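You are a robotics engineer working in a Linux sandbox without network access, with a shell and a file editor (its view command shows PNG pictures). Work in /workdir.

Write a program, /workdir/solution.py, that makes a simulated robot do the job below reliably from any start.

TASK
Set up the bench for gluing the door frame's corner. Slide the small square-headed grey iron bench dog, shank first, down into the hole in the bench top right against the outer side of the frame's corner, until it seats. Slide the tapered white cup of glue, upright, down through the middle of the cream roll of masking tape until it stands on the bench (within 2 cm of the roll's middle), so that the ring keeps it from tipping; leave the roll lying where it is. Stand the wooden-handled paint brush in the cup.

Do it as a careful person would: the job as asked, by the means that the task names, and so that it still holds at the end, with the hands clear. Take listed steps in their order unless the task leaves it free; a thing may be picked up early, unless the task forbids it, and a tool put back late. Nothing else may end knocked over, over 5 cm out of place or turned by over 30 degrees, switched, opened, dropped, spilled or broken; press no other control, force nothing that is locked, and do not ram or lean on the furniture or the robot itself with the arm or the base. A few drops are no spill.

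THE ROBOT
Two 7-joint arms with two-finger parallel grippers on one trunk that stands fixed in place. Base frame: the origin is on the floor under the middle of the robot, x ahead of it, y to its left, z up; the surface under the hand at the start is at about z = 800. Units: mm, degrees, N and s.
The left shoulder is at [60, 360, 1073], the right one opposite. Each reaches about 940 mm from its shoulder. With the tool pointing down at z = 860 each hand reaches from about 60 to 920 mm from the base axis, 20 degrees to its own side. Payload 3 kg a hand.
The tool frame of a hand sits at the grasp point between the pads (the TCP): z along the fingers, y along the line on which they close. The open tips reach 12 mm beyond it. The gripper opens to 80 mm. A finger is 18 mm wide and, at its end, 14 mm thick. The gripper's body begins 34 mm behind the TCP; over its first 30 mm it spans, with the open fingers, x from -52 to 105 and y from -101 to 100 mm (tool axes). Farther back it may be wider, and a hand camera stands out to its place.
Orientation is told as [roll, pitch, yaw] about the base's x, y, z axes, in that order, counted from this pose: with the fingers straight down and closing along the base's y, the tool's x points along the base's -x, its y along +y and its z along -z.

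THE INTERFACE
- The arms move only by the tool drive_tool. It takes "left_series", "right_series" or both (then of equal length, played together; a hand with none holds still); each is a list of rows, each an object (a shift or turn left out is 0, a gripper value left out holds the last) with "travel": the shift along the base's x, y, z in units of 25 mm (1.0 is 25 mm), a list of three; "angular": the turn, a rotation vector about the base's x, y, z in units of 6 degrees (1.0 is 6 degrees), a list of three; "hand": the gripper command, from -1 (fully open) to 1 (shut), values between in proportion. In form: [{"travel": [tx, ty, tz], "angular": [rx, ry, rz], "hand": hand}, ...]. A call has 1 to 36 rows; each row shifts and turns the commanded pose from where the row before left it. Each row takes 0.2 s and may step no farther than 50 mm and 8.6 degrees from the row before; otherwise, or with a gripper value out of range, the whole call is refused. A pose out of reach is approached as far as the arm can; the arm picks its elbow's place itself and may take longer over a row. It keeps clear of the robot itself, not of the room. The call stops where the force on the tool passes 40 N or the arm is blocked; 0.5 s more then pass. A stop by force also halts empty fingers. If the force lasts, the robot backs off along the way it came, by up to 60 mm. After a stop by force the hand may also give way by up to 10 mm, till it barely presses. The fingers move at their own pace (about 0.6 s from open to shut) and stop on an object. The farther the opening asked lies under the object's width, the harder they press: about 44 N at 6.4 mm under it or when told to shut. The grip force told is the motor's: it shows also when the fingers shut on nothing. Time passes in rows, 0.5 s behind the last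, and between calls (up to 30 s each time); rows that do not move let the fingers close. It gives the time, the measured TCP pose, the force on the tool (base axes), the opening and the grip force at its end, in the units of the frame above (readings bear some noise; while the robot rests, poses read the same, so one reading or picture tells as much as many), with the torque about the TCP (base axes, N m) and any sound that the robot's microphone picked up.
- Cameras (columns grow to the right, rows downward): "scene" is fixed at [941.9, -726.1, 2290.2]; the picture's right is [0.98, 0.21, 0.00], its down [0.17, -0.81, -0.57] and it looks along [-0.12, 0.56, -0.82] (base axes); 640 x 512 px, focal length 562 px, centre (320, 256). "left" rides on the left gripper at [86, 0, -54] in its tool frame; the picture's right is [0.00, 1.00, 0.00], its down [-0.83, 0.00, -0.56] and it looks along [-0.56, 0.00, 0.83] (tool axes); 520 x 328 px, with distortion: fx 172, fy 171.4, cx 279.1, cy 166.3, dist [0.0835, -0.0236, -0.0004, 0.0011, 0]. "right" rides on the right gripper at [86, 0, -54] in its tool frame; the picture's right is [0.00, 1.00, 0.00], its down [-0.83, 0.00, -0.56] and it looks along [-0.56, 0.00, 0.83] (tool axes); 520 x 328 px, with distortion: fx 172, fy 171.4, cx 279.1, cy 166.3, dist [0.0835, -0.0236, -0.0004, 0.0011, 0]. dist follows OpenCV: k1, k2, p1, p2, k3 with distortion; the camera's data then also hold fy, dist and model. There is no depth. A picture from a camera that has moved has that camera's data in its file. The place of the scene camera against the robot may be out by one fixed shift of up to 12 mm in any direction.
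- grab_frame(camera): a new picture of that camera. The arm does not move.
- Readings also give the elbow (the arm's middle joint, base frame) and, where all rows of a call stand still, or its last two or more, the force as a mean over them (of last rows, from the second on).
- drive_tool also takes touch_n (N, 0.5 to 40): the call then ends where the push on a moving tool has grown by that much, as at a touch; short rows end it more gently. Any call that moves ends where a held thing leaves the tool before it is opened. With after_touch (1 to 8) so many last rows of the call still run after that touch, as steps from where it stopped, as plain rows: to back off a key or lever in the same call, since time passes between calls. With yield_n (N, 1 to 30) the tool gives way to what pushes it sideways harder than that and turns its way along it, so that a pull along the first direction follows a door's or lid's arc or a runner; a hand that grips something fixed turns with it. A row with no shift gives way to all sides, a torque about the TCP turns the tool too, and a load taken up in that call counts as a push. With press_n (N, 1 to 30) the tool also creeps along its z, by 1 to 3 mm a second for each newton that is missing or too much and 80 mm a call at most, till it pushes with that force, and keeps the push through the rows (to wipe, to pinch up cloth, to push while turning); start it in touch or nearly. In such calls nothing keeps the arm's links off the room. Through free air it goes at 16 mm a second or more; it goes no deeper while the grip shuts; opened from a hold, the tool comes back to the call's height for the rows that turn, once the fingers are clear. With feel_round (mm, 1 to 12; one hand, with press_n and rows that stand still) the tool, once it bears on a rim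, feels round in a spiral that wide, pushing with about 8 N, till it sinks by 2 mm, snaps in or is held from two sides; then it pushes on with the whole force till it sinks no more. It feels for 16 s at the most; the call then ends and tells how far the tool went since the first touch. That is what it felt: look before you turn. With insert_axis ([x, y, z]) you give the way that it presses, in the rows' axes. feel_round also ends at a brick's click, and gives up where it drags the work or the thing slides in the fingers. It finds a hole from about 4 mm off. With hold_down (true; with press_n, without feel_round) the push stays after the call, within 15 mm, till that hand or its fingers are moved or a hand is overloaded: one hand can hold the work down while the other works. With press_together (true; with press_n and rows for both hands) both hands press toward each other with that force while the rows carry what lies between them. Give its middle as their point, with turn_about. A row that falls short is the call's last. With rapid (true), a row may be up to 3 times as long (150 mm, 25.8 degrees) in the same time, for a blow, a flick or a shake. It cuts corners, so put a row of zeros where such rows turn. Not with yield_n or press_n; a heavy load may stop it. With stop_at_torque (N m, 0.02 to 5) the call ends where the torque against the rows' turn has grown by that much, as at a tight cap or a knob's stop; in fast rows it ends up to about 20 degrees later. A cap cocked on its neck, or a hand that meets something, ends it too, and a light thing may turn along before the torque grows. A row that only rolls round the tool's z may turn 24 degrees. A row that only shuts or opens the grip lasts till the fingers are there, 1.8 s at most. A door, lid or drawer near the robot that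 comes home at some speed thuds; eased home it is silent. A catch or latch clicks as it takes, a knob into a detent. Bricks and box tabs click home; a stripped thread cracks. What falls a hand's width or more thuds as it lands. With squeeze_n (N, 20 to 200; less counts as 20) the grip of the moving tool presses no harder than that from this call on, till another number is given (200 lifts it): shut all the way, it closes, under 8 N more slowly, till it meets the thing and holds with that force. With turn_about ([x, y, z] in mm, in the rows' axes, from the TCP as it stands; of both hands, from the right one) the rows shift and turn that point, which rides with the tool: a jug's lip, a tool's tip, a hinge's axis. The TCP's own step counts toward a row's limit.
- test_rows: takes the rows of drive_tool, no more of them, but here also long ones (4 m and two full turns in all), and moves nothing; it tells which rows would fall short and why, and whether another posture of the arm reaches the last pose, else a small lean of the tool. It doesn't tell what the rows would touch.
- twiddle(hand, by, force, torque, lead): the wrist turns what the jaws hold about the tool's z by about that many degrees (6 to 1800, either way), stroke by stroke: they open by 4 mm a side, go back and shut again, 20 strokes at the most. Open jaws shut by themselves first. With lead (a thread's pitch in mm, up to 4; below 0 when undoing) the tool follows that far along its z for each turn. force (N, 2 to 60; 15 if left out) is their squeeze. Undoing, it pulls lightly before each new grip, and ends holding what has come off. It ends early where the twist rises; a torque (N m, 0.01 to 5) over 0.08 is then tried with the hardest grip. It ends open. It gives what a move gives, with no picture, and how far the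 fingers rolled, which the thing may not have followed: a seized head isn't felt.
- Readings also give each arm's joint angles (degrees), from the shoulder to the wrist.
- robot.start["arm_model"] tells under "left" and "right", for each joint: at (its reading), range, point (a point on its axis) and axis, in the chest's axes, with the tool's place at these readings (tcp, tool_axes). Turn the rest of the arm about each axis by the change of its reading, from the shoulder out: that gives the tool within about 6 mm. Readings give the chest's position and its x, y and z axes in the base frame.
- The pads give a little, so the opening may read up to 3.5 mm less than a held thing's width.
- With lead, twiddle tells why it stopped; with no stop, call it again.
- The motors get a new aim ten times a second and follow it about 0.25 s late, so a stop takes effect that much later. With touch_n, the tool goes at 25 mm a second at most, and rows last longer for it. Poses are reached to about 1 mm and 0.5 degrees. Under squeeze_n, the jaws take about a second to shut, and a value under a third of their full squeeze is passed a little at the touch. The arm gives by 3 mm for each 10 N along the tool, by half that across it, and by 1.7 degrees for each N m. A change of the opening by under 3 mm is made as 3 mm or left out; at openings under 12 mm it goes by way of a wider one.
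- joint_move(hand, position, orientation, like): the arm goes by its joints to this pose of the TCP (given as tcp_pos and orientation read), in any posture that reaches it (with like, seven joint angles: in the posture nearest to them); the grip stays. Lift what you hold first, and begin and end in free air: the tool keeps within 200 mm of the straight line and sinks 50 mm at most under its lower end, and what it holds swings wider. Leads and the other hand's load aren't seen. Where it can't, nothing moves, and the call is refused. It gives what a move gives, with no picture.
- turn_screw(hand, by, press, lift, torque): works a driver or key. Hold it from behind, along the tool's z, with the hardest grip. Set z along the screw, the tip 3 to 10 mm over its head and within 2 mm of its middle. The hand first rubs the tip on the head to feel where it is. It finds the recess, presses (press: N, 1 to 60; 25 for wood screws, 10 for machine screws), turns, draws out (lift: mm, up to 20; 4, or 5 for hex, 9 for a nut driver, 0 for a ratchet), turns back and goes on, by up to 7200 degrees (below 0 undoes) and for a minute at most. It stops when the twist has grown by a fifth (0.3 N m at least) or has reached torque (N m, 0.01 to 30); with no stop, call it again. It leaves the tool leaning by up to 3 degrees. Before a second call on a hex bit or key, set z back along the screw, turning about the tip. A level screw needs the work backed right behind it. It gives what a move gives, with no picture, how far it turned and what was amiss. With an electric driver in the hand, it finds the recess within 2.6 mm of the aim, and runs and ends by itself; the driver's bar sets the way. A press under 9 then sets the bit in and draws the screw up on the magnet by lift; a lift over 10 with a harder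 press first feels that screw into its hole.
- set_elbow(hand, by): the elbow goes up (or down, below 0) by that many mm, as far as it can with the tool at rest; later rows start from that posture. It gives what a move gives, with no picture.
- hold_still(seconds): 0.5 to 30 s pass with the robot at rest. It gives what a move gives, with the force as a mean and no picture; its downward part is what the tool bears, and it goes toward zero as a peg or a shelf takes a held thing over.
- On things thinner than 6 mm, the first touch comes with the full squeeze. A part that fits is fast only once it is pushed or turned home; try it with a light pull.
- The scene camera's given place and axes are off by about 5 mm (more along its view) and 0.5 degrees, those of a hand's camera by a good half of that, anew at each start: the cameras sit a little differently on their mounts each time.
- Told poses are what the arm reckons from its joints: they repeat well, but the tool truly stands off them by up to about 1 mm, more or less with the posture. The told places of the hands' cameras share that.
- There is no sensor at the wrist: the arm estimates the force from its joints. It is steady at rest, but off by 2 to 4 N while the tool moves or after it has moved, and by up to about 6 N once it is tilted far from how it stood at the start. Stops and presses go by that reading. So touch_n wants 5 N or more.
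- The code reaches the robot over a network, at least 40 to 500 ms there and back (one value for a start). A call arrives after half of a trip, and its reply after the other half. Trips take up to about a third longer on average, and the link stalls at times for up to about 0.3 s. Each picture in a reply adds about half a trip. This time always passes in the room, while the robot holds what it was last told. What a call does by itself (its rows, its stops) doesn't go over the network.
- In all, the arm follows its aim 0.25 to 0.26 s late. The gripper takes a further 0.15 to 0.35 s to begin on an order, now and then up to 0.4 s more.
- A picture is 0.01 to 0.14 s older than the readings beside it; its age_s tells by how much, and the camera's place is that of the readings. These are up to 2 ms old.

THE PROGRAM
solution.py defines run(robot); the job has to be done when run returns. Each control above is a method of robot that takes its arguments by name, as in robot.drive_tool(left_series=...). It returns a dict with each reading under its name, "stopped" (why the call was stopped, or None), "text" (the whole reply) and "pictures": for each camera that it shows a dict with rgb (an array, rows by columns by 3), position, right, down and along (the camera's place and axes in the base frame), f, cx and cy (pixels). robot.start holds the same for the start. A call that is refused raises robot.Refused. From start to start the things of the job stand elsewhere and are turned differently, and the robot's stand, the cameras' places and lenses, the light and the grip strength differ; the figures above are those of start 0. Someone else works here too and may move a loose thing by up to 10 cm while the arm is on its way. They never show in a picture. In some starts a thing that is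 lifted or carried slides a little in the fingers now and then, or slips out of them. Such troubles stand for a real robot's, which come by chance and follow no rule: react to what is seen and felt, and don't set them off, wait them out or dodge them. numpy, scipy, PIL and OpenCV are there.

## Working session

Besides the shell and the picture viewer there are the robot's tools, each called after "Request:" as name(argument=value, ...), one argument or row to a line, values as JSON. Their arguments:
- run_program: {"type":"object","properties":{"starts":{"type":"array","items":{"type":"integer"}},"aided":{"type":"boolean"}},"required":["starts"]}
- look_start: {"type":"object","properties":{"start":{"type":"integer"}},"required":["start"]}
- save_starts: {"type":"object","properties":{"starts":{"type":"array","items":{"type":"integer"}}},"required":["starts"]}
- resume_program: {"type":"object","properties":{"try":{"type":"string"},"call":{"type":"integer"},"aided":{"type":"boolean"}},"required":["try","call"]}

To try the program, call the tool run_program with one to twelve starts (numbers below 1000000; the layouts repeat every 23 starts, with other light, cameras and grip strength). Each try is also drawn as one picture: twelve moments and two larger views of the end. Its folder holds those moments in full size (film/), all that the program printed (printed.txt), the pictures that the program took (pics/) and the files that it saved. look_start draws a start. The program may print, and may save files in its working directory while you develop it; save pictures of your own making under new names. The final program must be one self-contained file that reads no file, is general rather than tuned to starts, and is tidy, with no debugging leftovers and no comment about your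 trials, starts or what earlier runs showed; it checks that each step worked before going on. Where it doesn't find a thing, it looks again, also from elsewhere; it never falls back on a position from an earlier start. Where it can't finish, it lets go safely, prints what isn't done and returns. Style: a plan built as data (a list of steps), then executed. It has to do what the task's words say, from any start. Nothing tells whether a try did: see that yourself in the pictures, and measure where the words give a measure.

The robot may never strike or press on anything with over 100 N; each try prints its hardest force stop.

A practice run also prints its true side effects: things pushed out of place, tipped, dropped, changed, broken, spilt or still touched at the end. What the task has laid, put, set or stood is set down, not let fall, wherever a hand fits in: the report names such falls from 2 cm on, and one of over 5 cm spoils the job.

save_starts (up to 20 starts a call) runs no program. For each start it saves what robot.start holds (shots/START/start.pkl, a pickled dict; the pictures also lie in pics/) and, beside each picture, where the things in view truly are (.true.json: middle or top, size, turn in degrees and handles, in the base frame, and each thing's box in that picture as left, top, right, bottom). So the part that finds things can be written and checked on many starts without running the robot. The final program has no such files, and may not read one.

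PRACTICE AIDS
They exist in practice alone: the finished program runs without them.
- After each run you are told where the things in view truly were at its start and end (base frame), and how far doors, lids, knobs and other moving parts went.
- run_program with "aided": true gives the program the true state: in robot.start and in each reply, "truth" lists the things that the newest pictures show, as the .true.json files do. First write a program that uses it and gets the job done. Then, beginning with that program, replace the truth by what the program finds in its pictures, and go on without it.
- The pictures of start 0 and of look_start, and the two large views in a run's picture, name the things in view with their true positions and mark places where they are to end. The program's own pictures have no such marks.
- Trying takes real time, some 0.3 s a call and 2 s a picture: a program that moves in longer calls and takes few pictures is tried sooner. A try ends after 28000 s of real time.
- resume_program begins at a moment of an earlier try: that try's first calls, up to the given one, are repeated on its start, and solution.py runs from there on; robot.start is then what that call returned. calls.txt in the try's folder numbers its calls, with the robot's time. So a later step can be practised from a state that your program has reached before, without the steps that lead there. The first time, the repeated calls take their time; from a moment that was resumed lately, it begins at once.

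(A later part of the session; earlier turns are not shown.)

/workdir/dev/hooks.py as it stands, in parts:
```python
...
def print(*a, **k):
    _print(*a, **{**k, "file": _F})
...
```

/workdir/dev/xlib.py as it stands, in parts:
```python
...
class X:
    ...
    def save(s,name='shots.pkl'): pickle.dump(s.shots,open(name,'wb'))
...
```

View /workdir/dev/a.png

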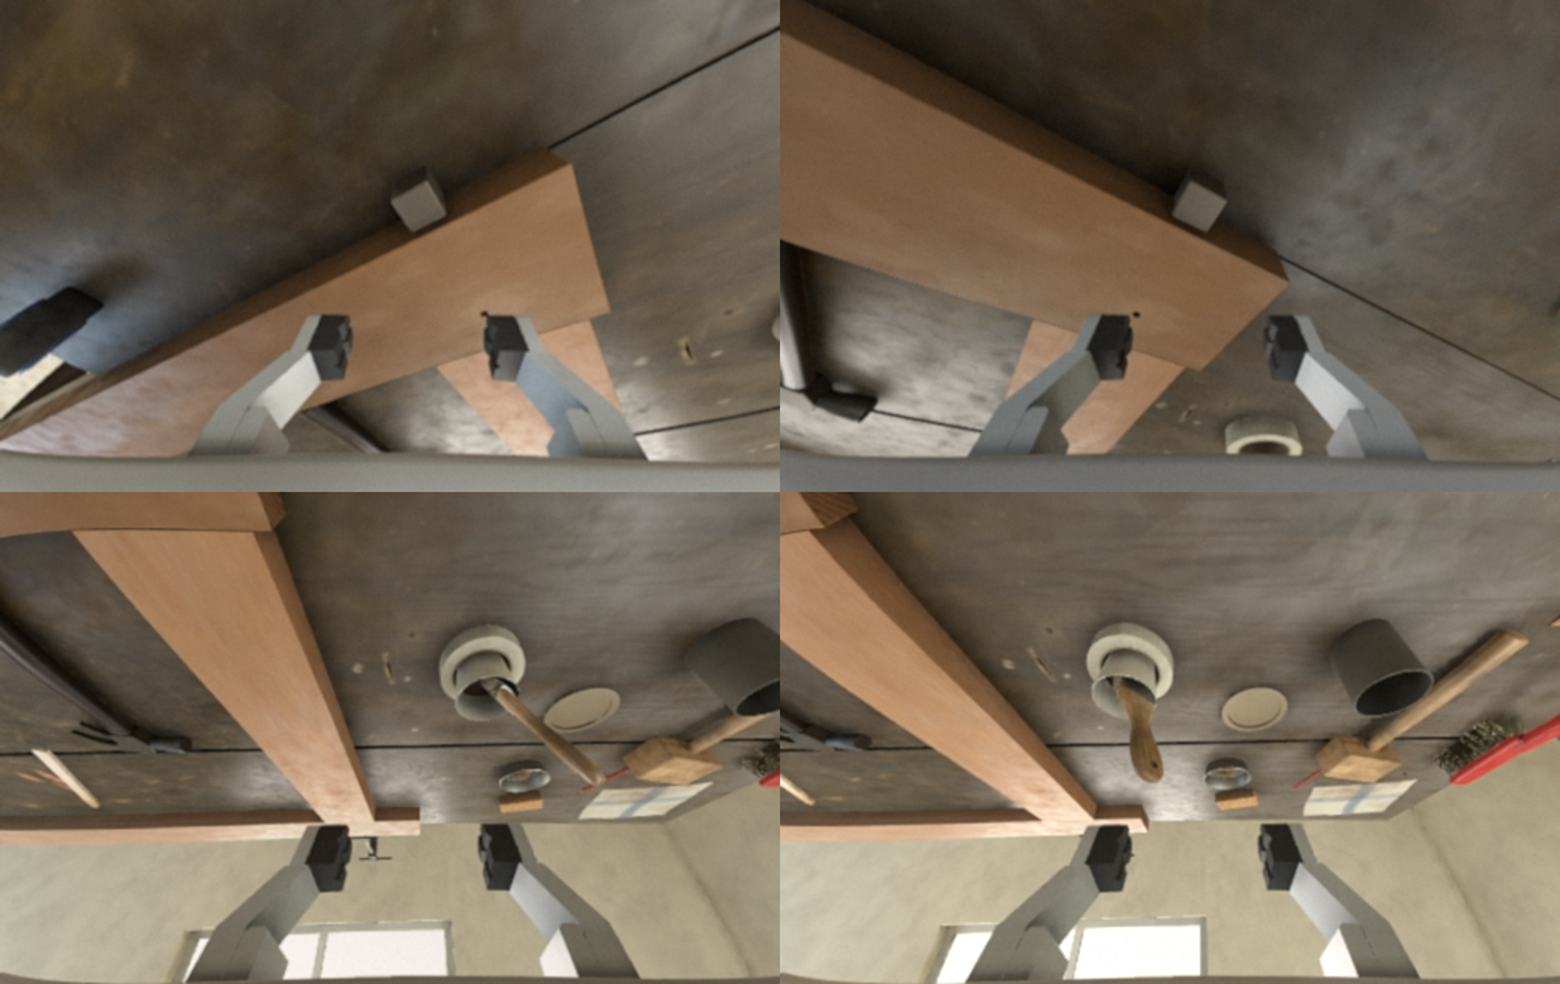

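Request:
run_program(
  starts=[194,195,196,197,198,199,200,201,202,203,204,205],
  aided=false,
)

```text
start 194: the program ran to its end; ended at 307 s after 184 calls; force stops 0; side effects: none; picture: runs/065_start194/film.png
truly, at the start (base frame, mm): iron bench dog middle [580.0, 14.0, 837.0], turned 87.0 degrees; glue cup middle [480.0, 347.0, 838.0], turned 102.0 degrees; bench end top [1080.0, 750.0, 800.0], turned -90.0 degrees; paint brush middle [513.0, 513.0, 808.0], turned 145.0 degrees
truly, at the end (base frame, mm): iron bench dog middle [598.0, 120.0, 797.0], turned 91.0 degrees; glue cup middle [886.0, 494.0, 838.0], turned 75.0 degrees; bench end top [1080.0, 750.0, 800.0], turned -90.0 degrees; paint brush middle [862.0, 516.0, 908.0], turned -42.0 degrees; packing block middle [450.0, 900.0, 820.0], turned -90.0 degrees; packing block middle [300.0, 900.0, 820.0], turned -90.0 degrees
Done: the dog is seated, the cup stands in the roll and the brush in the cup.

start 195: the program ran to its end; ended at 356 s after 186 calls; force stops 0; side effects: none; picture: runs/065_start195/film.png
truly, at the start (base frame, mm): iron bench dog middle [568.0, -264.0, 837.0], turned -64.0 degrees; dog hole top [598.0, -80.0, 760.0], turned -90.0 degrees; glue cup middle [337.0, 77.0, 838.0], turned -159.0 degrees; bench end top [1080.0, 550.0, 800.0], turned -90.0 degrees; paint brush middle [513.0, 287.0, 808.0], turned 146.0 degrees; tape measure middle [537.0, -440.0, 833.0], turned -90.0 degrees; masking tape middle [797.0, 220.0, 812.0], turned -90.0 degrees
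truly, at the end (base frame, mm): iron bench dog middle [598.0, -81.0, 797.0], turned -90.0 degrees; dog hole top [598.0, -80.0, 760.0], turned -90.0 degrees; glue cup middle [799.0, 220.0, 838.0], turned -159.0 degrees; bench end top [1080.0, 550.0, 800.0], turned -90.0 degrees; paint brush middle [772.0, 237.0, 908.0], turned -32.0 degrees; packing block middle [450.0, 700.0, 820.0], turned -90.0 degrees; packing block middle [300.0, 700.0, 820.0], turned -90.0 degrees; tape measure middle [537.0, -440.0, 833.0], turned -90.0 degrees
Done: the dog is seated, the cup stands in the roll and the brush in the cup.

start 196: the program ran to its end; ended at 285 s after 182 calls; force stops 0; side effects: none; picture: runs/065_start196/film.png
truly, at the start (base frame, mm): iron bench dog middle [504.0, -441.0, 837.0], turned 140.0 degrees; dog hole top [598.0, -180.0, 760.0], turned -90.0 degrees; glue cup middle [416.0, -33.0, 838.0], turned -162.0 degrees; bench end top [1080.0, 450.0, 800.0], turned -90.0 degrees; paint brush middle [418.0, 150.0, 808.0], turned 64.0 degrees
truly, at the end (base frame, mm): iron bench dog middle [598.0, -180.0, 797.0], turned 180.0 degrees; dog hole top [598.0, -180.0, 760.0], turned -90.0 degrees; glue cup middle [760.0, 388.0, 838.0], turned -162.0 degrees; bench end top [1080.0, 450.0, 800.0], turned -90.0 degrees; paint brush middle [758.0, 420.0, 908.0], turned -85.0 degrees; packing block middle [450.0, 600.0, 820.0], turned -90.0 degrees; packing block middle [300.0, 600.0, 820.0], turned -90.0 degrees; tape measure middle [537.0, -540.0, 833.0], turned -90.0 degrees
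Done: the dog is seated, the cup stands in the roll and the brush in the cup.

start 197: the program ran to its end; ended at 294 s after 184 calls; force stops 0; side effects: none; picture: runs/065_start197/film.png
truly, at the start (base frame, mm): iron bench dog middle [556.0, -254.0, 837.0], turned -153.0 degrees; dog hole top [598.0, -80.0, 760.0], turned -90.0 degrees; glue cup middle [345.0, 158.0, 838.0], turned -92.0 degrees; bench end top [1080.0, 550.0, 800.0], turned -90.0 degrees; paint brush middle [343.0, 407.0, 808.0], turned 125.0 degrees; masking tape middle [641.0, 475.0, 812.0], turned -90.0 degrees
truly, at the end (base frame, mm): iron bench dog middle [598.0, -81.0, 797.0], turned 180.0 degrees; dog hole top [598.0, -80.0, 760.0], turned -90.0 degrees; glue cup middle [642.0, 474.0, 838.0], turned -94.0 degrees; bench end top [1080.0, 550.0, 800.0], turned -90.0 degrees; paint brush middle [640.0, 506.0, 908.0], turned -85.0 degrees; packing block middle [450.0, 700.0, 820.0], turned -90.0 degrees; packing block middle [300.0, 700.0, 820.0], turned -90.0 degrees; tape measure middle [537.0, -440.0, 833.0], turned -90.0 degrees
Done: the dog is seated, the cup stands in the roll and the brush in the cup.

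start 198: the program ran to its end; ended at 323 s after 186 calls; force stops 0; side effects: none; picture: runs/065_start198/film.png
truly, at the start (base frame, mm): iron bench dog middle [533.0, -229.0, 837.0], turned -54.0 degrees; dog hole top [648.0, -30.0, 760.0], turned -90.0 degrees; glue cup middle [505.0, 170.0, 838.0], turned 73.0 degrees; bench end top [1130.0, 600.0, 800.0], turned -90.0 degrees; paint brush middle [483.0, 417.0, 808.0], turned 29.0 degrees
truly, at the end (base frame, mm): glue cup middle [858.0, 393.0, 838.0], turned 73.0 degrees; bench end top [1130.0, 600.0, 800.0], turned -90.0 degrees; paint brush middle [844.0, 422.0, 908.0], turned -64.0 degrees; packing block middle [350.0, 750.0, 820.0], turned -90.0 degrees; packing block middle [500.0, 750.0, 820.0], turned -90.0 degrees; tape measure middle [587.0, -390.0, 833.0], turned -90.0 degrees
Done: the dog is seated, the cup stands in the roll and the brush in the cup.

start 199: the program ran to its end; ended at 294 s after 185 calls; force stops 0; side effects: none; picture: runs/065_start199/film.png
truly, at the start (base frame, mm): iron bench dog middle [535.0, -256.0, 837.0], turned 30.0 degrees; dog hole top [648.0, -130.0, 760.0], turned -90.0 degrees; glue cup middle [387.0, 96.0, 838.0], turned 97.0 degrees; bench end top [1130.0, 500.0, 800.0], turned -90.0 degrees; paint brush middle [606.0, 337.0, 808.0], turned -82.0 degrees
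truly, at the end (base frame, mm): iron bench dog middle [649.0, -130.0, 797.0], turned 0.0 degrees; dog hole top [648.0, -130.0, 760.0], turned -90.0 degrees; glue cup middle [810.0, 425.0, 838.0], turned 95.0 degrees; bench end top [1130.0, 500.0, 800.0], turned -90.0 degrees; paint brush middle [799.0, 395.0, 908.0], turned 69.0 degrees; packing block middle [350.0, 650.0, 820.0], turned -90.0 degrees; packing block middle [500.0, 650.0, 820.0], turned -90.0 degrees; tape measure middle [587.0, -490.0, 833.0], turned -90.0 degrees
Done: the dog is seated, the cup stands in the roll and the brush in the cup.

start 200: the program ran to its end; ended at 312 s after 186 calls; force stops 0; side effects: none; picture: runs/065_start200/film.png
truly, at the start (base frame, mm): iron bench dog middle [469.0, -231.0, 837.0], turned -45.0 degrees; dog hole top [598.0, -80.0, 760.0], turned -90.0 degrees; glue cup middle [550.0, 154.0, 838.0], turned -68.0 degrees; bench end top [1080.0, 550.0, 800.0], turned -90.0 degrees; paint brush middle [480.0, 447.0, 808.0], turned 116.0 degrees; masking tape middle [693.0, 303.0, 812.0], turned -90.0 degrees
truly, at the end (base frame, mm): iron bench dog middle [597.0, -80.0, 797.0], turned -91.0 degrees; dog hole top [598.0, -80.0, 760.0], turned -90.0 degrees; glue cup middle [694.0, 303.0, 838.0], turned -67.0 degrees; bench end top [1080.0, 550.0, 800.0], turned -90.0 degrees; paint brush middle [681.0, 332.0, 908.0], turned -66.0 degrees; packing block middle [450.0, 700.0, 820.0], turned -90.0 degrees; packing block middle [300.0, 700.0, 820.0], turned -90.0 degrees; tape measure middle [537.0, -440.0, 833.0], turned -90.0 degrees
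Done: the dog is seated, the cup stands in the roll and the brush in the cup.

start 201: the program ran to its end; ended at 323 s after 186 calls; force stops 0; side effects: none; picture: runs/065_start201/film.png
truly, at the start (base frame, mm): iron bench dog middle [526.0, -299.0, 837.0], turned 176.0 degrees; dog hole top [648.0, -130.0, 760.0], turned -90.0 degrees; glue cup middle [573.0, 83.0, 838.0], turned 128.0 degrees; bench end top [1130.0, 500.0, 800.0], turned -90.0 degrees; paint brush middle [611.0, 279.0, 808.0], turned 85.0 degrees; tape measure middle [587.0, -490.0, 833.0], turned -90.0 degrees
truly, at the end (base frame, mm): iron bench dog middle [649.0, -130.0, 797.0], turned -180.0 degrees; dog hole top [648.0, -130.0, 760.0], turned -90.0 degrees; glue cup middle [730.0, 312.0, 838.0], turned 129.0 degrees; bench end top [1130.0, 500.0, 800.0], turned -90.0 degrees; paint brush middle [733.0, 345.0, 908.0], turned -95.0 degrees; packing block middle [350.0, 650.0, 820.0], turned -90.0 degrees; packing block middle [500.0, 650.0, 820.0], turned -90.0 degrees; tape measure middle [587.0, -490.0, 833.0], turned -90.0 degrees
Done: the dog is seated, the cup stands in the roll and the brush in the cup.

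start 202: the program ran to its end; ended at 414 s after 235 calls; force stops 0; side effects: none; picture: runs/065_start202/film.png
truly, at the start (base frame, mm): iron bench dog middle [473.0, -425.0, 837.0], turned -173.0 degrees; dog hole top [598.0, -80.0, 760.0], turned -90.0 degrees; glue cup middle [479.0, 77.0, 838.0], turned 21.0 degrees; bench end top [1080.0, 550.0, 800.0], turned -90.0 degrees; paint brush middle [679.0, 309.0, 808.0], turned 66.0 degrees; tape measure middle [537.0, -440.0, 833.0], turned -90.0 degrees
truly, at the end (base frame, mm): dog hole top [598.0, -80.0, 760.0], turned -90.0 degrees; glue cup middle [885.0, 253.0, 838.0], turned 23.0 degrees; bench end top [1080.0, 550.0, 800.0], turned -90.0 degrees; paint brush middle [872.0, 282.0, 908.0], turned -66.0 degrees; packing block middle [450.0, 700.0, 820.0], turned -90.0 degrees; packing block middle [300.0, 700.0, 820.0], turned -90.0 degrees; tape measure middle [537.0, -440.0, 833.0], turned -90.0 degrees
stand the brush in the cup: the brush has moved
stand the brush in the cup: the left hand was stopped in row 10 (left hand): the held thing left the tool; the commanded pose is now the measured one
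Done: the dog is seated, the cup stands in the roll and the brush in the cup.

start 203: the program ran to its end; ended at 312 s after 186 calls; force stops 0; side effects: none; picture: runs/065_start203/film.png
truly, at the start (base frame, mm): iron bench dog middle [550.0, -182.0, 837.0], turned 177.0 degrees; dog hole top [598.0, -80.0, 760.0], turned -90.0 degrees; glue cup middle [445.0, -107.0, 838.0], turned 21.0 degrees; bench end top [1080.0, 550.0, 800.0], turned -90.0 degrees; paint brush middle [583.0, 465.0, 808.0], turned 79.0 degrees; masking tape middle [670.0, 224.0, 812.0], turned -90.0 degrees; tape measure middle [537.0, -440.0, 833.0], turned -90.0 degrees
truly, at the end (base frame, mm): iron bench dog middle [599.0, -80.0, 797.0], turned 179.0 degrees; dog hole top [598.0, -80.0, 760.0], turned -90.0 degrees; glue cup middle [671.0, 223.0, 838.0], turned 20.0 degrees; bench end top [1080.0, 550.0, 800.0], turned -90.0 degrees; paint brush middle [677.0, 254.0, 908.0], turned -101.0 degrees; packing block middle [450.0, 700.0, 820.0], turned -90.0 degrees; packing block middle [300.0, 700.0, 820.0], turned -90.0 degrees; tape measure middle [537.0, -440.0, 833.0], turned -90.0 degrees
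Done: the dog is seated, the cup stands in the roll and the brush in the cup.

start 204: the program ran to its end; ended at 460 s after 278 calls; force stops 0; side effects: none; picture: runs/065_start204/film.png
truly, at the start (base frame, mm): iron bench dog middle [491.0, -450.0, 837.0], turned -98.0 degrees; dog hole top [598.0, -80.0, 760.0], turned -90.0 degrees; glue cup middle [369.0, 165.0, 838.0], turned 86.0 degrees; bench end top [1080.0, 550.0, 800.0], turned -90.0 degrees; paint brush middle [522.0, 442.0, 808.0], turned -29.0 degrees; masking tape middle [745.0, 277.0, 812.0], turned -90.0 degrees
truly, at the end (base frame, mm): iron bench dog middle [598.0, -80.0, 797.0], turned -90.0 degrees; dog hole top [598.0, -80.0, 760.0], turned -90.0 degrees; glue cup middle [745.0, 275.0, 838.0], turned 83.0 degrees; bench end top [1080.0, 550.0, 800.0], turned -90.0 degrees; paint brush middle [736.0, 245.0, 908.0], turned 74.0 degrees; packing block middle [450.0, 700.0, 820.0], turned -90.0 degrees; packing block middle [300.0, 700.0, 820.0], turned -90.0 degrees; tape measure middle [537.0, -440.0, 833.0], turned -90.0 degrees
stand the brush in the cup: the left hand was stopped in row 4 (left hand): the held thing left the tool; the commanded pose is now the measured one
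stand the brush in the cup: the hand met something on its way down to the brush
stand the brush in the cup: the left hand was stopped in row 9 (left hand): the held thing left the tool; the commanded pose is now the measured one
Done: the dog is seated, the cup stands in the roll and the brush in the cup.

start 205: the program ran to its end; ended at 341 s after 191 calls; force stops 0; side effects: none; picture: runs/065_start205/film.png
truly, at the start (base frame, mm): iron bench dog middle [463.0, -179.0, 837.0], turned -3.0 degrees; dog hole top [598.0, -80.0, 760.0], turned -90.0 degrees; glue cup middle [413.0, 278.0, 838.0], turned 66.0 degrees; bench end top [1080.0, 550.0, 800.0], turned -90.0 degrees; paint brush middle [509.0, 450.0, 808.0], turned -120.0 degrees; tape measure middle [537.0, -440.0, 833.0], turned -90.0 degrees
truly, at the end (base frame, mm): iron bench dog middle [598.0, -80.0, 797.0], turned -1.0 degrees; dog hole top [598.0, -80.0, 760.0], turned -90.0 degrees; glue cup middle [804.0, 204.0, 838.0], turned 97.0 degrees; bench end top [1080.0, 550.0, 800.0], turned -90.0 degrees; paint brush middle [803.0, 236.0, 908.0], turned -88.0 degrees; packing block middle [450.0, 700.0, 820.0], turned -90.0 degrees; packing block middle [300.0, 700.0, 820.0], turned -90.0 degrees; tape measure middle [537.0, -440.0, 833.0], turned -90.0 degrees
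Done: the dog is seated, the cup stands in the roll and the brush in the cup.
```

```bash
cd /workdir && python3 -c "
from PIL import Image
import glob
def last(run,cam,k): return sorted(glob.glob(f'runs/{run}/pics/*_{cam}.png'))[k]
fs=[last('065_start198','right',-1),last('065_start202','right',-1),last('065_start194','left',-1),last('065_start202','left',-1)]
print(fs)
ims=[Image.open(f) for f in fs]
W,H=ims[0].size
m=Image.new('RGB',(2*W,2*H))
for i,im in enumerate(ims): m.paste(im,((i%2)*W,(i//2)*H))
m=m.resize((int(W*3),int(H*3)))
m.save('dev/a.png')"
```

```text
['runs/065_start198/pics/112_right.png', 'runs/065_start202/pics/112_right.png', 'runs/065_start194/pics/211_left.png', 'runs/065_start202/pics/270_left.png']
```

View /workdir/dev/a.png

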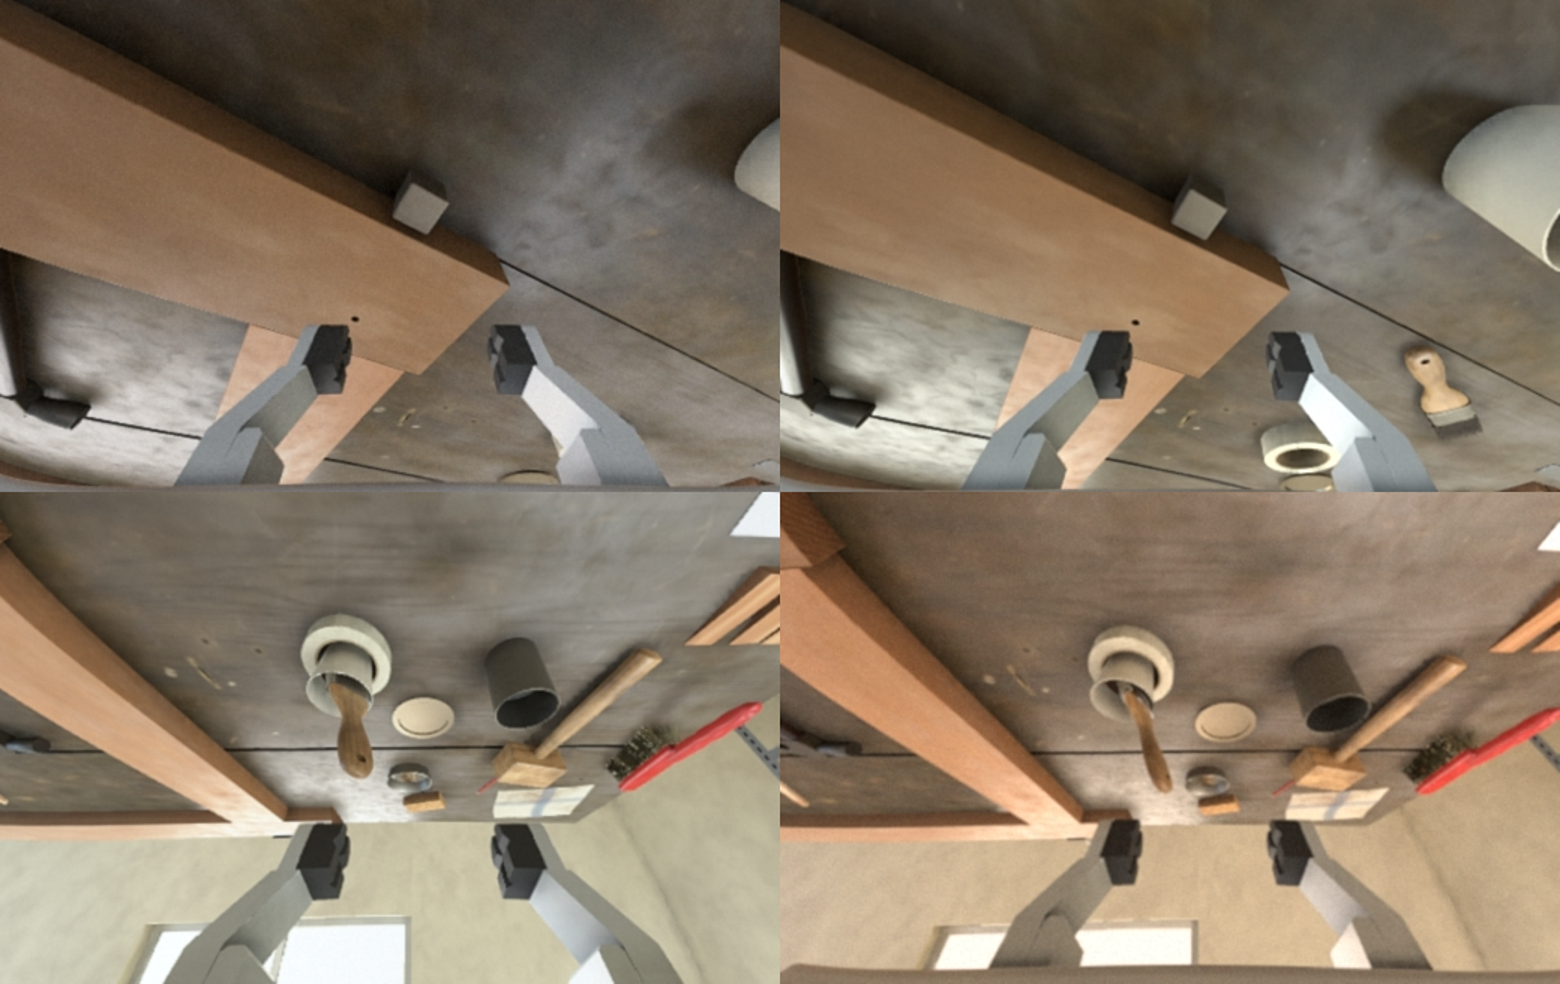

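View /workdir/runs/065_start202/film.png

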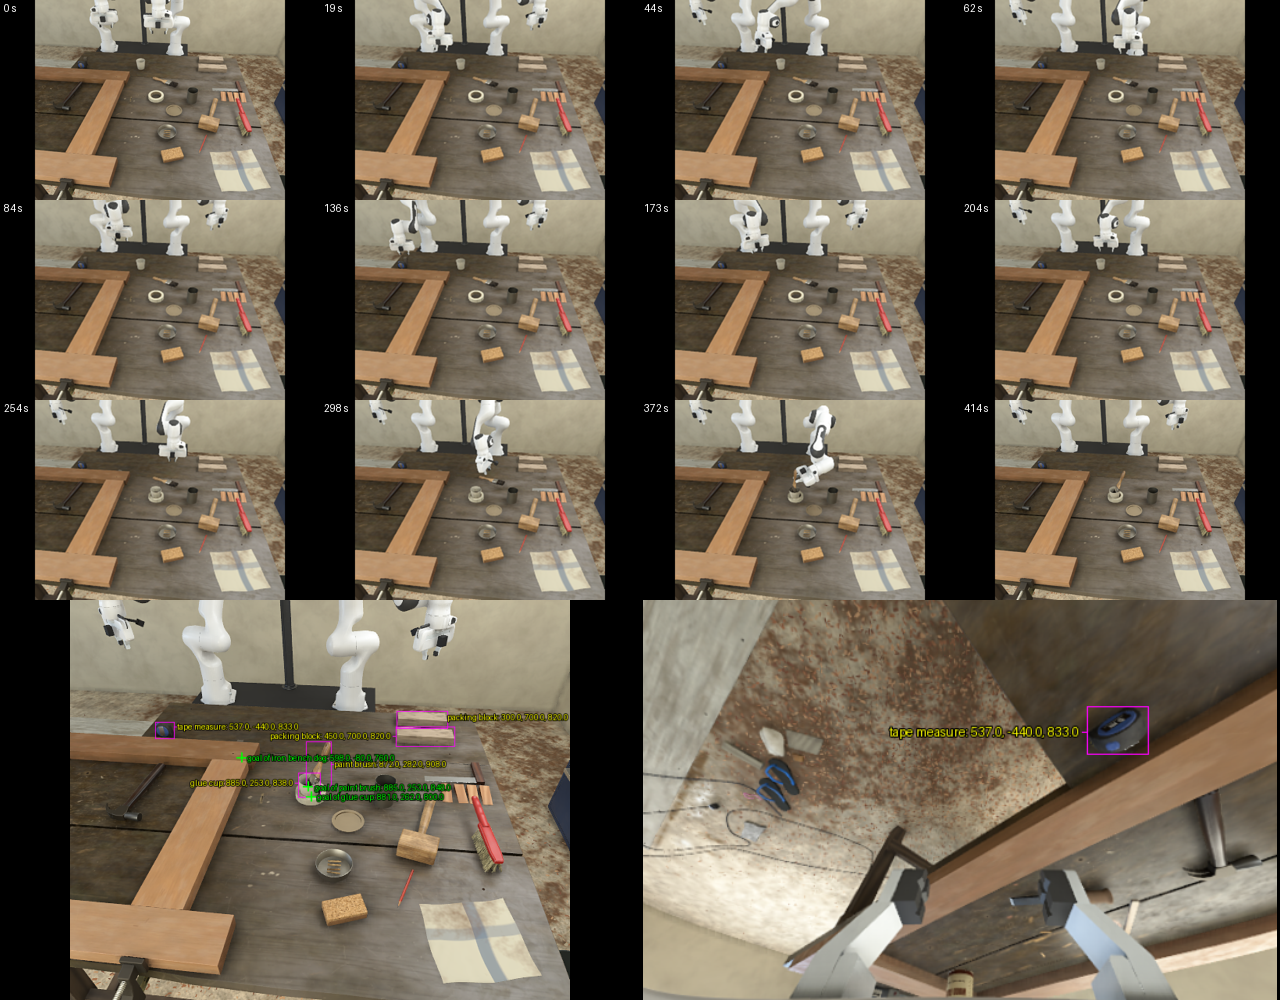

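Request:
run_program(
  starts=[206,207,208,209,210,211,212,213,214,215,216,217],
  aided=false,
)

```text
start 206: the program ran to its end; ended at 395 s after 263 calls; force stops 0; side effects: none; picture: runs/066_start206/film.png
truly, at the start (base frame, mm): iron bench dog middle [567.0, -391.0, 837.0], turned 83.0 degrees; dog hole top [598.0, -180.0, 760.0], turned -90.0 degrees; glue cup middle [723.0, 125.0, 838.0], turned 121.0 degrees; bench end top [1080.0, 450.0, 800.0], turned -90.0 degrees; paint brush middle [281.0, 110.0, 808.0], turned -55.0 degrees; masking tape middle [677.0, 393.0, 812.0], turned -90.0 degrees
truly, at the end (base frame, mm): iron bench dog middle [599.0, -179.0, 797.0], turned 90.0 degrees; dog hole top [598.0, -180.0, 760.0], turned -90.0 degrees; glue cup middle [678.0, 393.0, 838.0], turned 123.0 degrees; bench end top [1080.0, 450.0, 800.0], turned -90.0 degrees; paint brush middle [682.0, 362.0, 908.0], turned 97.0 degrees; packing block middle [450.0, 600.0, 820.0], turned -90.0 degrees; packing block middle [300.0, 600.0, 820.0], turned -90.0 degrees; tape measure middle [537.0, -540.0, 833.0], turned -90.0 degrees
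Done: the dog is seated, the cup stands in the roll and the brush in the cup.

start 207: the program ran to its end; ended at 285 s after 186 calls; force stops 0; side effects: none; picture: runs/066_start207/film.png
truly, at the start (base frame, mm): iron bench dog middle [454.0, -259.0, 837.0], turned 21.0 degrees; dog hole top [598.0, -80.0, 760.0], turned -90.0 degrees; glue cup middle [455.0, -90.0, 838.0], turned 171.0 degrees; bench end top [1080.0, 550.0, 800.0], turned -90.0 degrees; paint brush middle [452.0, 206.0, 808.0], turned 173.0 degrees; masking tape middle [777.0, 303.0, 812.0], turned -90.0 degrees; tape measure middle [537.0, -440.0, 833.0], turned -90.0 degrees
truly, at the end (base frame, mm): iron bench dog middle [597.0, -80.0, 797.0], turned 0.0 degrees; dog hole top [598.0, -80.0, 760.0], turned -90.0 degrees; glue cup middle [780.0, 303.0, 838.0], turned 170.0 degrees; bench end top [1080.0, 550.0, 800.0], turned -90.0 degrees; paint brush middle [754.0, 322.0, 908.0], turned -36.0 degrees; packing block middle [450.0, 700.0, 820.0], turned -90.0 degrees; packing block middle [300.0, 700.0, 820.0], turned -90.0 degrees; tape measure middle [537.0, -440.0, 833.0], turned -90.0 degrees
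Done: the dog is seated, the cup stands in the roll and the brush in the cup.

start 208: the program ran to its end; ended at 291 s after 188 calls; force stops 0; side effects: none; picture: runs/066_start208/film.png
truly, at the start (base frame, mm): iron bench dog middle [536.0, -276.0, 837.0], turned -17.0 degrees; dog hole top [598.0, -180.0, 760.0], turned -90.0 degrees; glue cup middle [589.0, 156.0, 838.0], turned 80.0 degrees; bench end top [1080.0, 450.0, 800.0], turned -90.0 degrees; paint brush middle [373.0, -4.0, 808.0], turned 135.0 degrees; tape measure middle [537.0, -540.0, 833.0], turned -90.0 degrees; masking tape middle [882.0, 209.0, 812.0], turned -90.0 degrees
truly, at the end (base frame, mm): iron bench dog middle [598.0, -180.0, 797.0], turned 0.0 degrees; dog hole top [598.0, -180.0, 760.0], turned -90.0 degrees; glue cup middle [883.0, 208.0, 838.0], turned 79.0 degrees; bench end top [1080.0, 450.0, 800.0], turned -90.0 degrees; paint brush middle [861.0, 231.0, 908.0], turned -47.0 degrees; packing block middle [450.0, 600.0, 820.0], turned -90.0 degrees; packing block middle [300.0, 600.0, 820.0], turned -90.0 degrees; tape measure middle [537.0, -540.0, 833.0], turned -90.0 degrees
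Done: the dog is seated, the cup stands in the roll and the brush in the cup.

start 209: the program ran to its end; ended at 278 s after 184 calls; force stops 0; side effects: none; picture: runs/066_start209/film.png
truly, at the start (base frame, mm): iron bench dog middle [502.0, -207.0, 837.0], turned -65.0 degrees; dog hole top [598.0, -80.0, 760.0], turned -90.0 degrees; glue cup middle [496.0, 149.0, 838.0], turned -40.0 degrees; bench end top [1080.0, 550.0, 800.0], turned -90.0 degrees; paint brush middle [544.0, 465.0, 808.0], turned 34.0 degrees; masking tape middle [690.0, 305.0, 812.0], turned -90.0 degrees
truly, at the end (base frame, mm): iron bench dog middle [597.0, -80.0, 797.0], turned -90.0 degrees; dog hole top [598.0, -80.0, 760.0], turned -90.0 degrees; glue cup middle [691.0, 305.0, 838.0], turned -40.0 degrees; bench end top [1080.0, 550.0, 800.0], turned -90.0 degrees; paint brush middle [688.0, 336.0, 908.0], turned -85.0 degrees; packing block middle [450.0, 700.0, 820.0], turned -90.0 degrees; packing block middle [300.0, 700.0, 820.0], turned -90.0 degrees; tape measure middle [537.0, -440.0, 833.0], turned -90.0 degrees
Done: the dog is seated, the cup stands in the roll and the brush in the cup.

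start 210: the program ran to its end; ended at 503 s after 259 calls; force stops 0; side effects: none; picture: runs/066_start210/film.png
truly, at the start (base frame, mm): iron bench dog middle [462.0, -401.0, 837.0], turned 8.0 degrees; dog hole top [598.0, -80.0, 760.0], turned -90.0 degrees; glue cup middle [403.0, 257.0, 838.0], turned -177.0 degrees; bench end top [1080.0, 550.0, 800.0], turned -90.0 degrees; paint brush middle [272.0, 397.0, 808.0], turned 107.0 degrees; masking tape middle [774.0, 391.0, 812.0], turned -90.0 degrees; packing block middle [450.0, 700.0, 820.0], turned -90.0 degrees
truly, at the end (base frame, mm): iron bench dog middle [598.0, -80.0, 797.0], turned 0.0 degrees; dog hole top [598.0, -80.0, 760.0], turned -90.0 degrees; glue cup middle [776.0, 390.0, 838.0], turned -177.0 degrees; bench end top [1080.0, 550.0, 800.0], turned -90.0 degrees; paint brush middle [767.0, 420.0, 908.0], turned -74.0 degrees; packing block middle [450.0, 700.0, 820.0], turned -90.0 degrees; packing block middle [300.0, 700.0, 820.0], turned -90.0 degrees; tape measure middle [537.0, -440.0, 833.0], turned -90.0 degrees
Done: the dog is seated, the cup stands in the roll and the brush in the cup.

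start 211: the program ran to its end; ended at 312 s after 194 calls; force stops 0; side effects: none; picture: runs/066_start211/film.png
truly, at the start (base frame, mm): iron bench dog middle [581.0, -384.0, 837.0], turned 48.0 degrees; dog hole top [598.0, -130.0, 760.0], turned -90.0 degrees; glue cup middle [503.0, -155.0, 838.0], turned -85.0 degrees; bench end top [1080.0, 500.0, 800.0], turned -90.0 degrees; paint brush middle [311.0, 230.0, 808.0], turned -151.0 degrees; masking tape middle [661.0, 336.0, 812.0], turned -90.0 degrees; tape measure middle [537.0, -490.0, 833.0], turned -90.0 degrees
truly, at the end (base frame, mm): iron bench dog middle [598.0, -130.0, 797.0], turned 90.0 degrees; dog hole top [598.0, -130.0, 760.0], turned -90.0 degrees; glue cup middle [663.0, 335.0, 838.0], turned -78.0 degrees; bench end top [1080.0, 500.0, 800.0], turned -90.0 degrees; paint brush middle [634.0, 322.0, 908.0], turned 25.0 degrees; packing block middle [450.0, 650.0, 820.0], turned -90.0 degrees; packing block middle [300.0, 650.0, 820.0], turned -90.0 degrees; tape measure middle [537.0, -490.0, 833.0], turned -90.0 degrees
Done: the dog is seated, the cup stands in the roll and the brush in the cup.

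start 212: the program ran to its end; ended at 350 s after 215 calls; force stops 1, the hardest at 40 N; side effects: none; picture: runs/066_start212/film.png
truly, at the start (base frame, mm): iron bench dog middle [462.0, -296.0, 837.0], turned -126.0 degrees; dog hole top [598.0, -130.0, 760.0], turned -90.0 degrees; glue cup middle [450.0, -89.0, 838.0], turned -15.0 degrees; bench end top [1080.0, 500.0, 800.0], turned -90.0 degrees; paint brush middle [462.0, 348.0, 808.0], turned 137.0 degrees; masking tape middle [662.0, 223.0, 812.0], turned -90.0 degrees; tape measure middle [537.0, -490.0, 833.0], turned -90.0 degrees
truly, at the end (base frame, mm): iron bench dog middle [598.0, -129.0, 797.0], turned -91.0 degrees; dog hole top [598.0, -130.0, 760.0], turned -90.0 degrees; glue cup middle [665.0, 223.0, 838.0], turned -15.0 degrees; bench end top [1080.0, 500.0, 800.0], turned -90.0 degrees; paint brush middle [653.0, 252.0, 908.0], turned -66.0 degrees; packing block middle [450.0, 650.0, 820.0], turned -90.0 degrees; packing block middle [300.0, 650.0, 820.0], turned -90.0 degrees; tape measure middle [537.0, -490.0, 833.0], turned -90.0 degrees
stand the brush in the cup: the hand met something on its way down to the brush
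Done: the dog is seated, the cup stands in the roll and the brush in the cup.

start 213: the program ran to its end; ended at 562 s after 345 calls; force stops 0; side effects: none; picture: runs/066_start213/film.png
truly, at the start (base frame, mm): iron bench dog middle [616.0, -268.0, 837.0], turned -56.0 degrees; dog hole top [648.0, -30.0, 760.0], turned -90.0 degrees; glue cup middle [332.0, 148.0, 838.0], turned 161.0 degrees; bench end top [1130.0, 600.0, 800.0], turned -90.0 degrees; paint brush middle [544.0, 430.0, 808.0], turned 109.0 degrees
truly, at the end (base frame, mm): glue cup middle [960.0, 262.0, 838.0], turned -80.0 degrees; bench end top [1130.0, 600.0, 800.0], turned -90.0 degrees; paint brush middle [936.0, 283.0, 907.0], turned -40.0 degrees; packing block middle [350.0, 750.0, 820.0], turned -90.0 degrees; packing block middle [500.0, 750.0, 820.0], turned -90.0 degrees; tape measure middle [587.0, -390.0, 833.0], turned -90.0 degrees
seat the bench dog in the hole: the right hand was stopped in row 7 (right hand): the held thing left the tool; the commanded pose is now the measured one
seat the bench dog in the hole: the right hand was stopped in row 11 (right hand): the held thing left the tool; the commanded pose is now the measured one
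stand the brush in the cup: the left hand was stopped in row 17 (left hand): the held thing left the tool; the commanded pose is now the measured one
stand the brush in the cup: the left hand was stopped in row 8 (left hand): the held thing left the tool; the commanded pose is now the measured one
Done: the dog is seated, the cup stands in the roll and the brush in the cup.

start 214: the program ran to its end; ended at 343 s after 219 calls; force stops 0; side effects: none; picture: runs/066_start214/film.png
truly, at the start (base frame, mm): iron bench dog middle [595.0, -357.0, 837.0], turned 180.0 degrees; dog hole top [648.0, -230.0, 760.0], turned -90.0 degrees; glue cup middle [724.0, -19.0, 838.0], turned -21.0 degrees; bench end top [1130.0, 400.0, 800.0], turned -90.0 degrees; paint brush middle [584.0, 92.0, 808.0], turned 118.0 degrees; masking tape middle [756.0, 193.0, 812.0], turned -90.0 degrees; tape measure middle [587.0, -590.0, 833.0], turned -90.0 degrees
truly, at the end (base frame, mm): iron bench dog middle [648.0, -229.0, 797.0], turned 180.0 degrees; dog hole top [648.0, -230.0, 760.0], turned -90.0 degrees; glue cup middle [759.0, 193.0, 838.0], turned -22.0 degrees; bench end top [1130.0, 400.0, 800.0], turned -90.0 degrees; paint brush middle [749.0, 224.0, 908.0], turned -73.0 degrees; packing block middle [350.0, 550.0, 820.0], turned -90.0 degrees; packing block middle [500.0, 550.0, 820.0], turned -90.0 degrees; tape measure middle [587.0, -590.0, 833.0], turned -90.0 degrees
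stand the brush in the cup: the left hand was stopped in row 19 (left hand): the held thing left the tool; the commanded pose is now the measured one
Done: the dog is seated, the cup stands in the roll and the brush in the cup.

start 215: the program ran to its end; ended at 364 s after 202 calls; force stops 0; side effects: none; picture: runs/066_start215/film.png
truly, at the start (base frame, mm): iron bench dog middle [523.0, -331.0, 837.0], turned -92.0 degrees; dog hole top [598.0, -130.0, 760.0], turned -90.0 degrees; glue cup middle [503.0, -119.0, 838.0], turned 127.0 degrees; bench end top [1080.0, 500.0, 800.0], turned -90.0 degrees; paint brush middle [478.0, 99.0, 808.0], turned 131.0 degrees; masking tape middle [829.0, 325.0, 812.0], turned -90.0 degrees; tape measure middle [537.0, -490.0, 833.0], turned -90.0 degrees; brush water pot middle [890.0, 470.0, 847.0], turned -90.0 degrees
truly, at the end (base frame, mm): iron bench dog middle [598.0, -129.0, 797.0], turned -89.0 degrees; dog hole top [598.0, -130.0, 760.0], turned -90.0 degrees; glue cup middle [830.0, 325.0, 838.0], turned 129.0 degrees; bench end top [1080.0, 500.0, 800.0], turned -90.0 degrees; paint brush middle [809.0, 350.0, 908.0], turned -49.0 degrees; packing block middle [450.0, 650.0, 820.0], turned -90.0 degrees; packing block middle [300.0, 650.0, 820.0], turned -90.0 degrees; tape measure middle [537.0, -490.0, 833.0], turned -90.0 degrees
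seat the bench dog in the hole: the right hand was stopped in row 4 (right hand): the held thing left the tool; the commanded pose is now the measured one
Done: the dog is seated, the cup stands in the roll and the brush in the cup.

start 216: the program ran to its end; ended at 342 s after 186 calls; force stops 0; side effects: none; picture: runs/066_start216/film.png
truly, at the start (base frame, mm): iron bench dog middle [546.0, -104.0, 837.0], turned -49.0 degrees; dog hole top [648.0, -30.0, 760.0], turned -90.0 degrees; glue cup middle [717.0, 348.0, 838.0], turned 46.0 degrees; bench end top [1130.0, 600.0, 800.0], turned -90.0 degrees; paint brush middle [583.0, 146.0, 808.0], turned -77.0 degrees
truly, at the end (base frame, mm): iron bench dog middle [648.0, -29.0, 797.0], turned -90.0 degrees; dog hole top [648.0, -30.0, 760.0], turned -90.0 degrees; glue cup middle [843.0, 447.0, 838.0], turned 44.0 degrees; bench end top [1130.0, 600.0, 800.0], turned -90.0 degrees; paint brush middle [834.0, 416.0, 908.0], turned 75.0 degrees; packing block middle [350.0, 750.0, 820.0], turned -90.0 degrees; packing block middle [500.0, 750.0, 820.0], turned -90.0 degrees; tape measure middle [587.0, -390.0, 833.0], turned -90.0 degrees
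Done: the dog is seated, the cup stands in the roll and the brush in the cup.

start 217: the program ran to its end; ended at 281 s after 186 calls; force stops 0; side effects: none; picture: runs/066_start217/film.png
truly, at the start (base frame, mm): iron bench dog middle [580.0, 14.0, 837.0], turned 87.0 degrees; dog hole top [598.0, 120.0, 760.0], turned -90.0 degrees; glue cup middle [480.0, 347.0, 838.0], turned 102.0 degrees; bench end top [1080.0, 750.0, 800.0], turned -90.0 degrees; paint brush middle [513.0, 513.0, 808.0], turned 145.0 degrees
truly, at the end (base frame, mm): iron bench dog middle [598.0, 121.0, 797.0], turned 90.0 degrees; glue cup middle [879.0, 500.0, 838.0], turned 72.0 degrees; bench end top [1080.0, 750.0, 800.0], turned -90.0 degrees; paint brush middle [853.0, 517.0, 908.0], turned -33.0 degrees; packing block middle [450.0, 900.0, 820.0], turned -90.0 degrees; packing block middle [300.0, 900.0, 820.0], turned -90.0 degrees
Done: the dog is seated, the cup stands in the roll and the brush in the cup.
```

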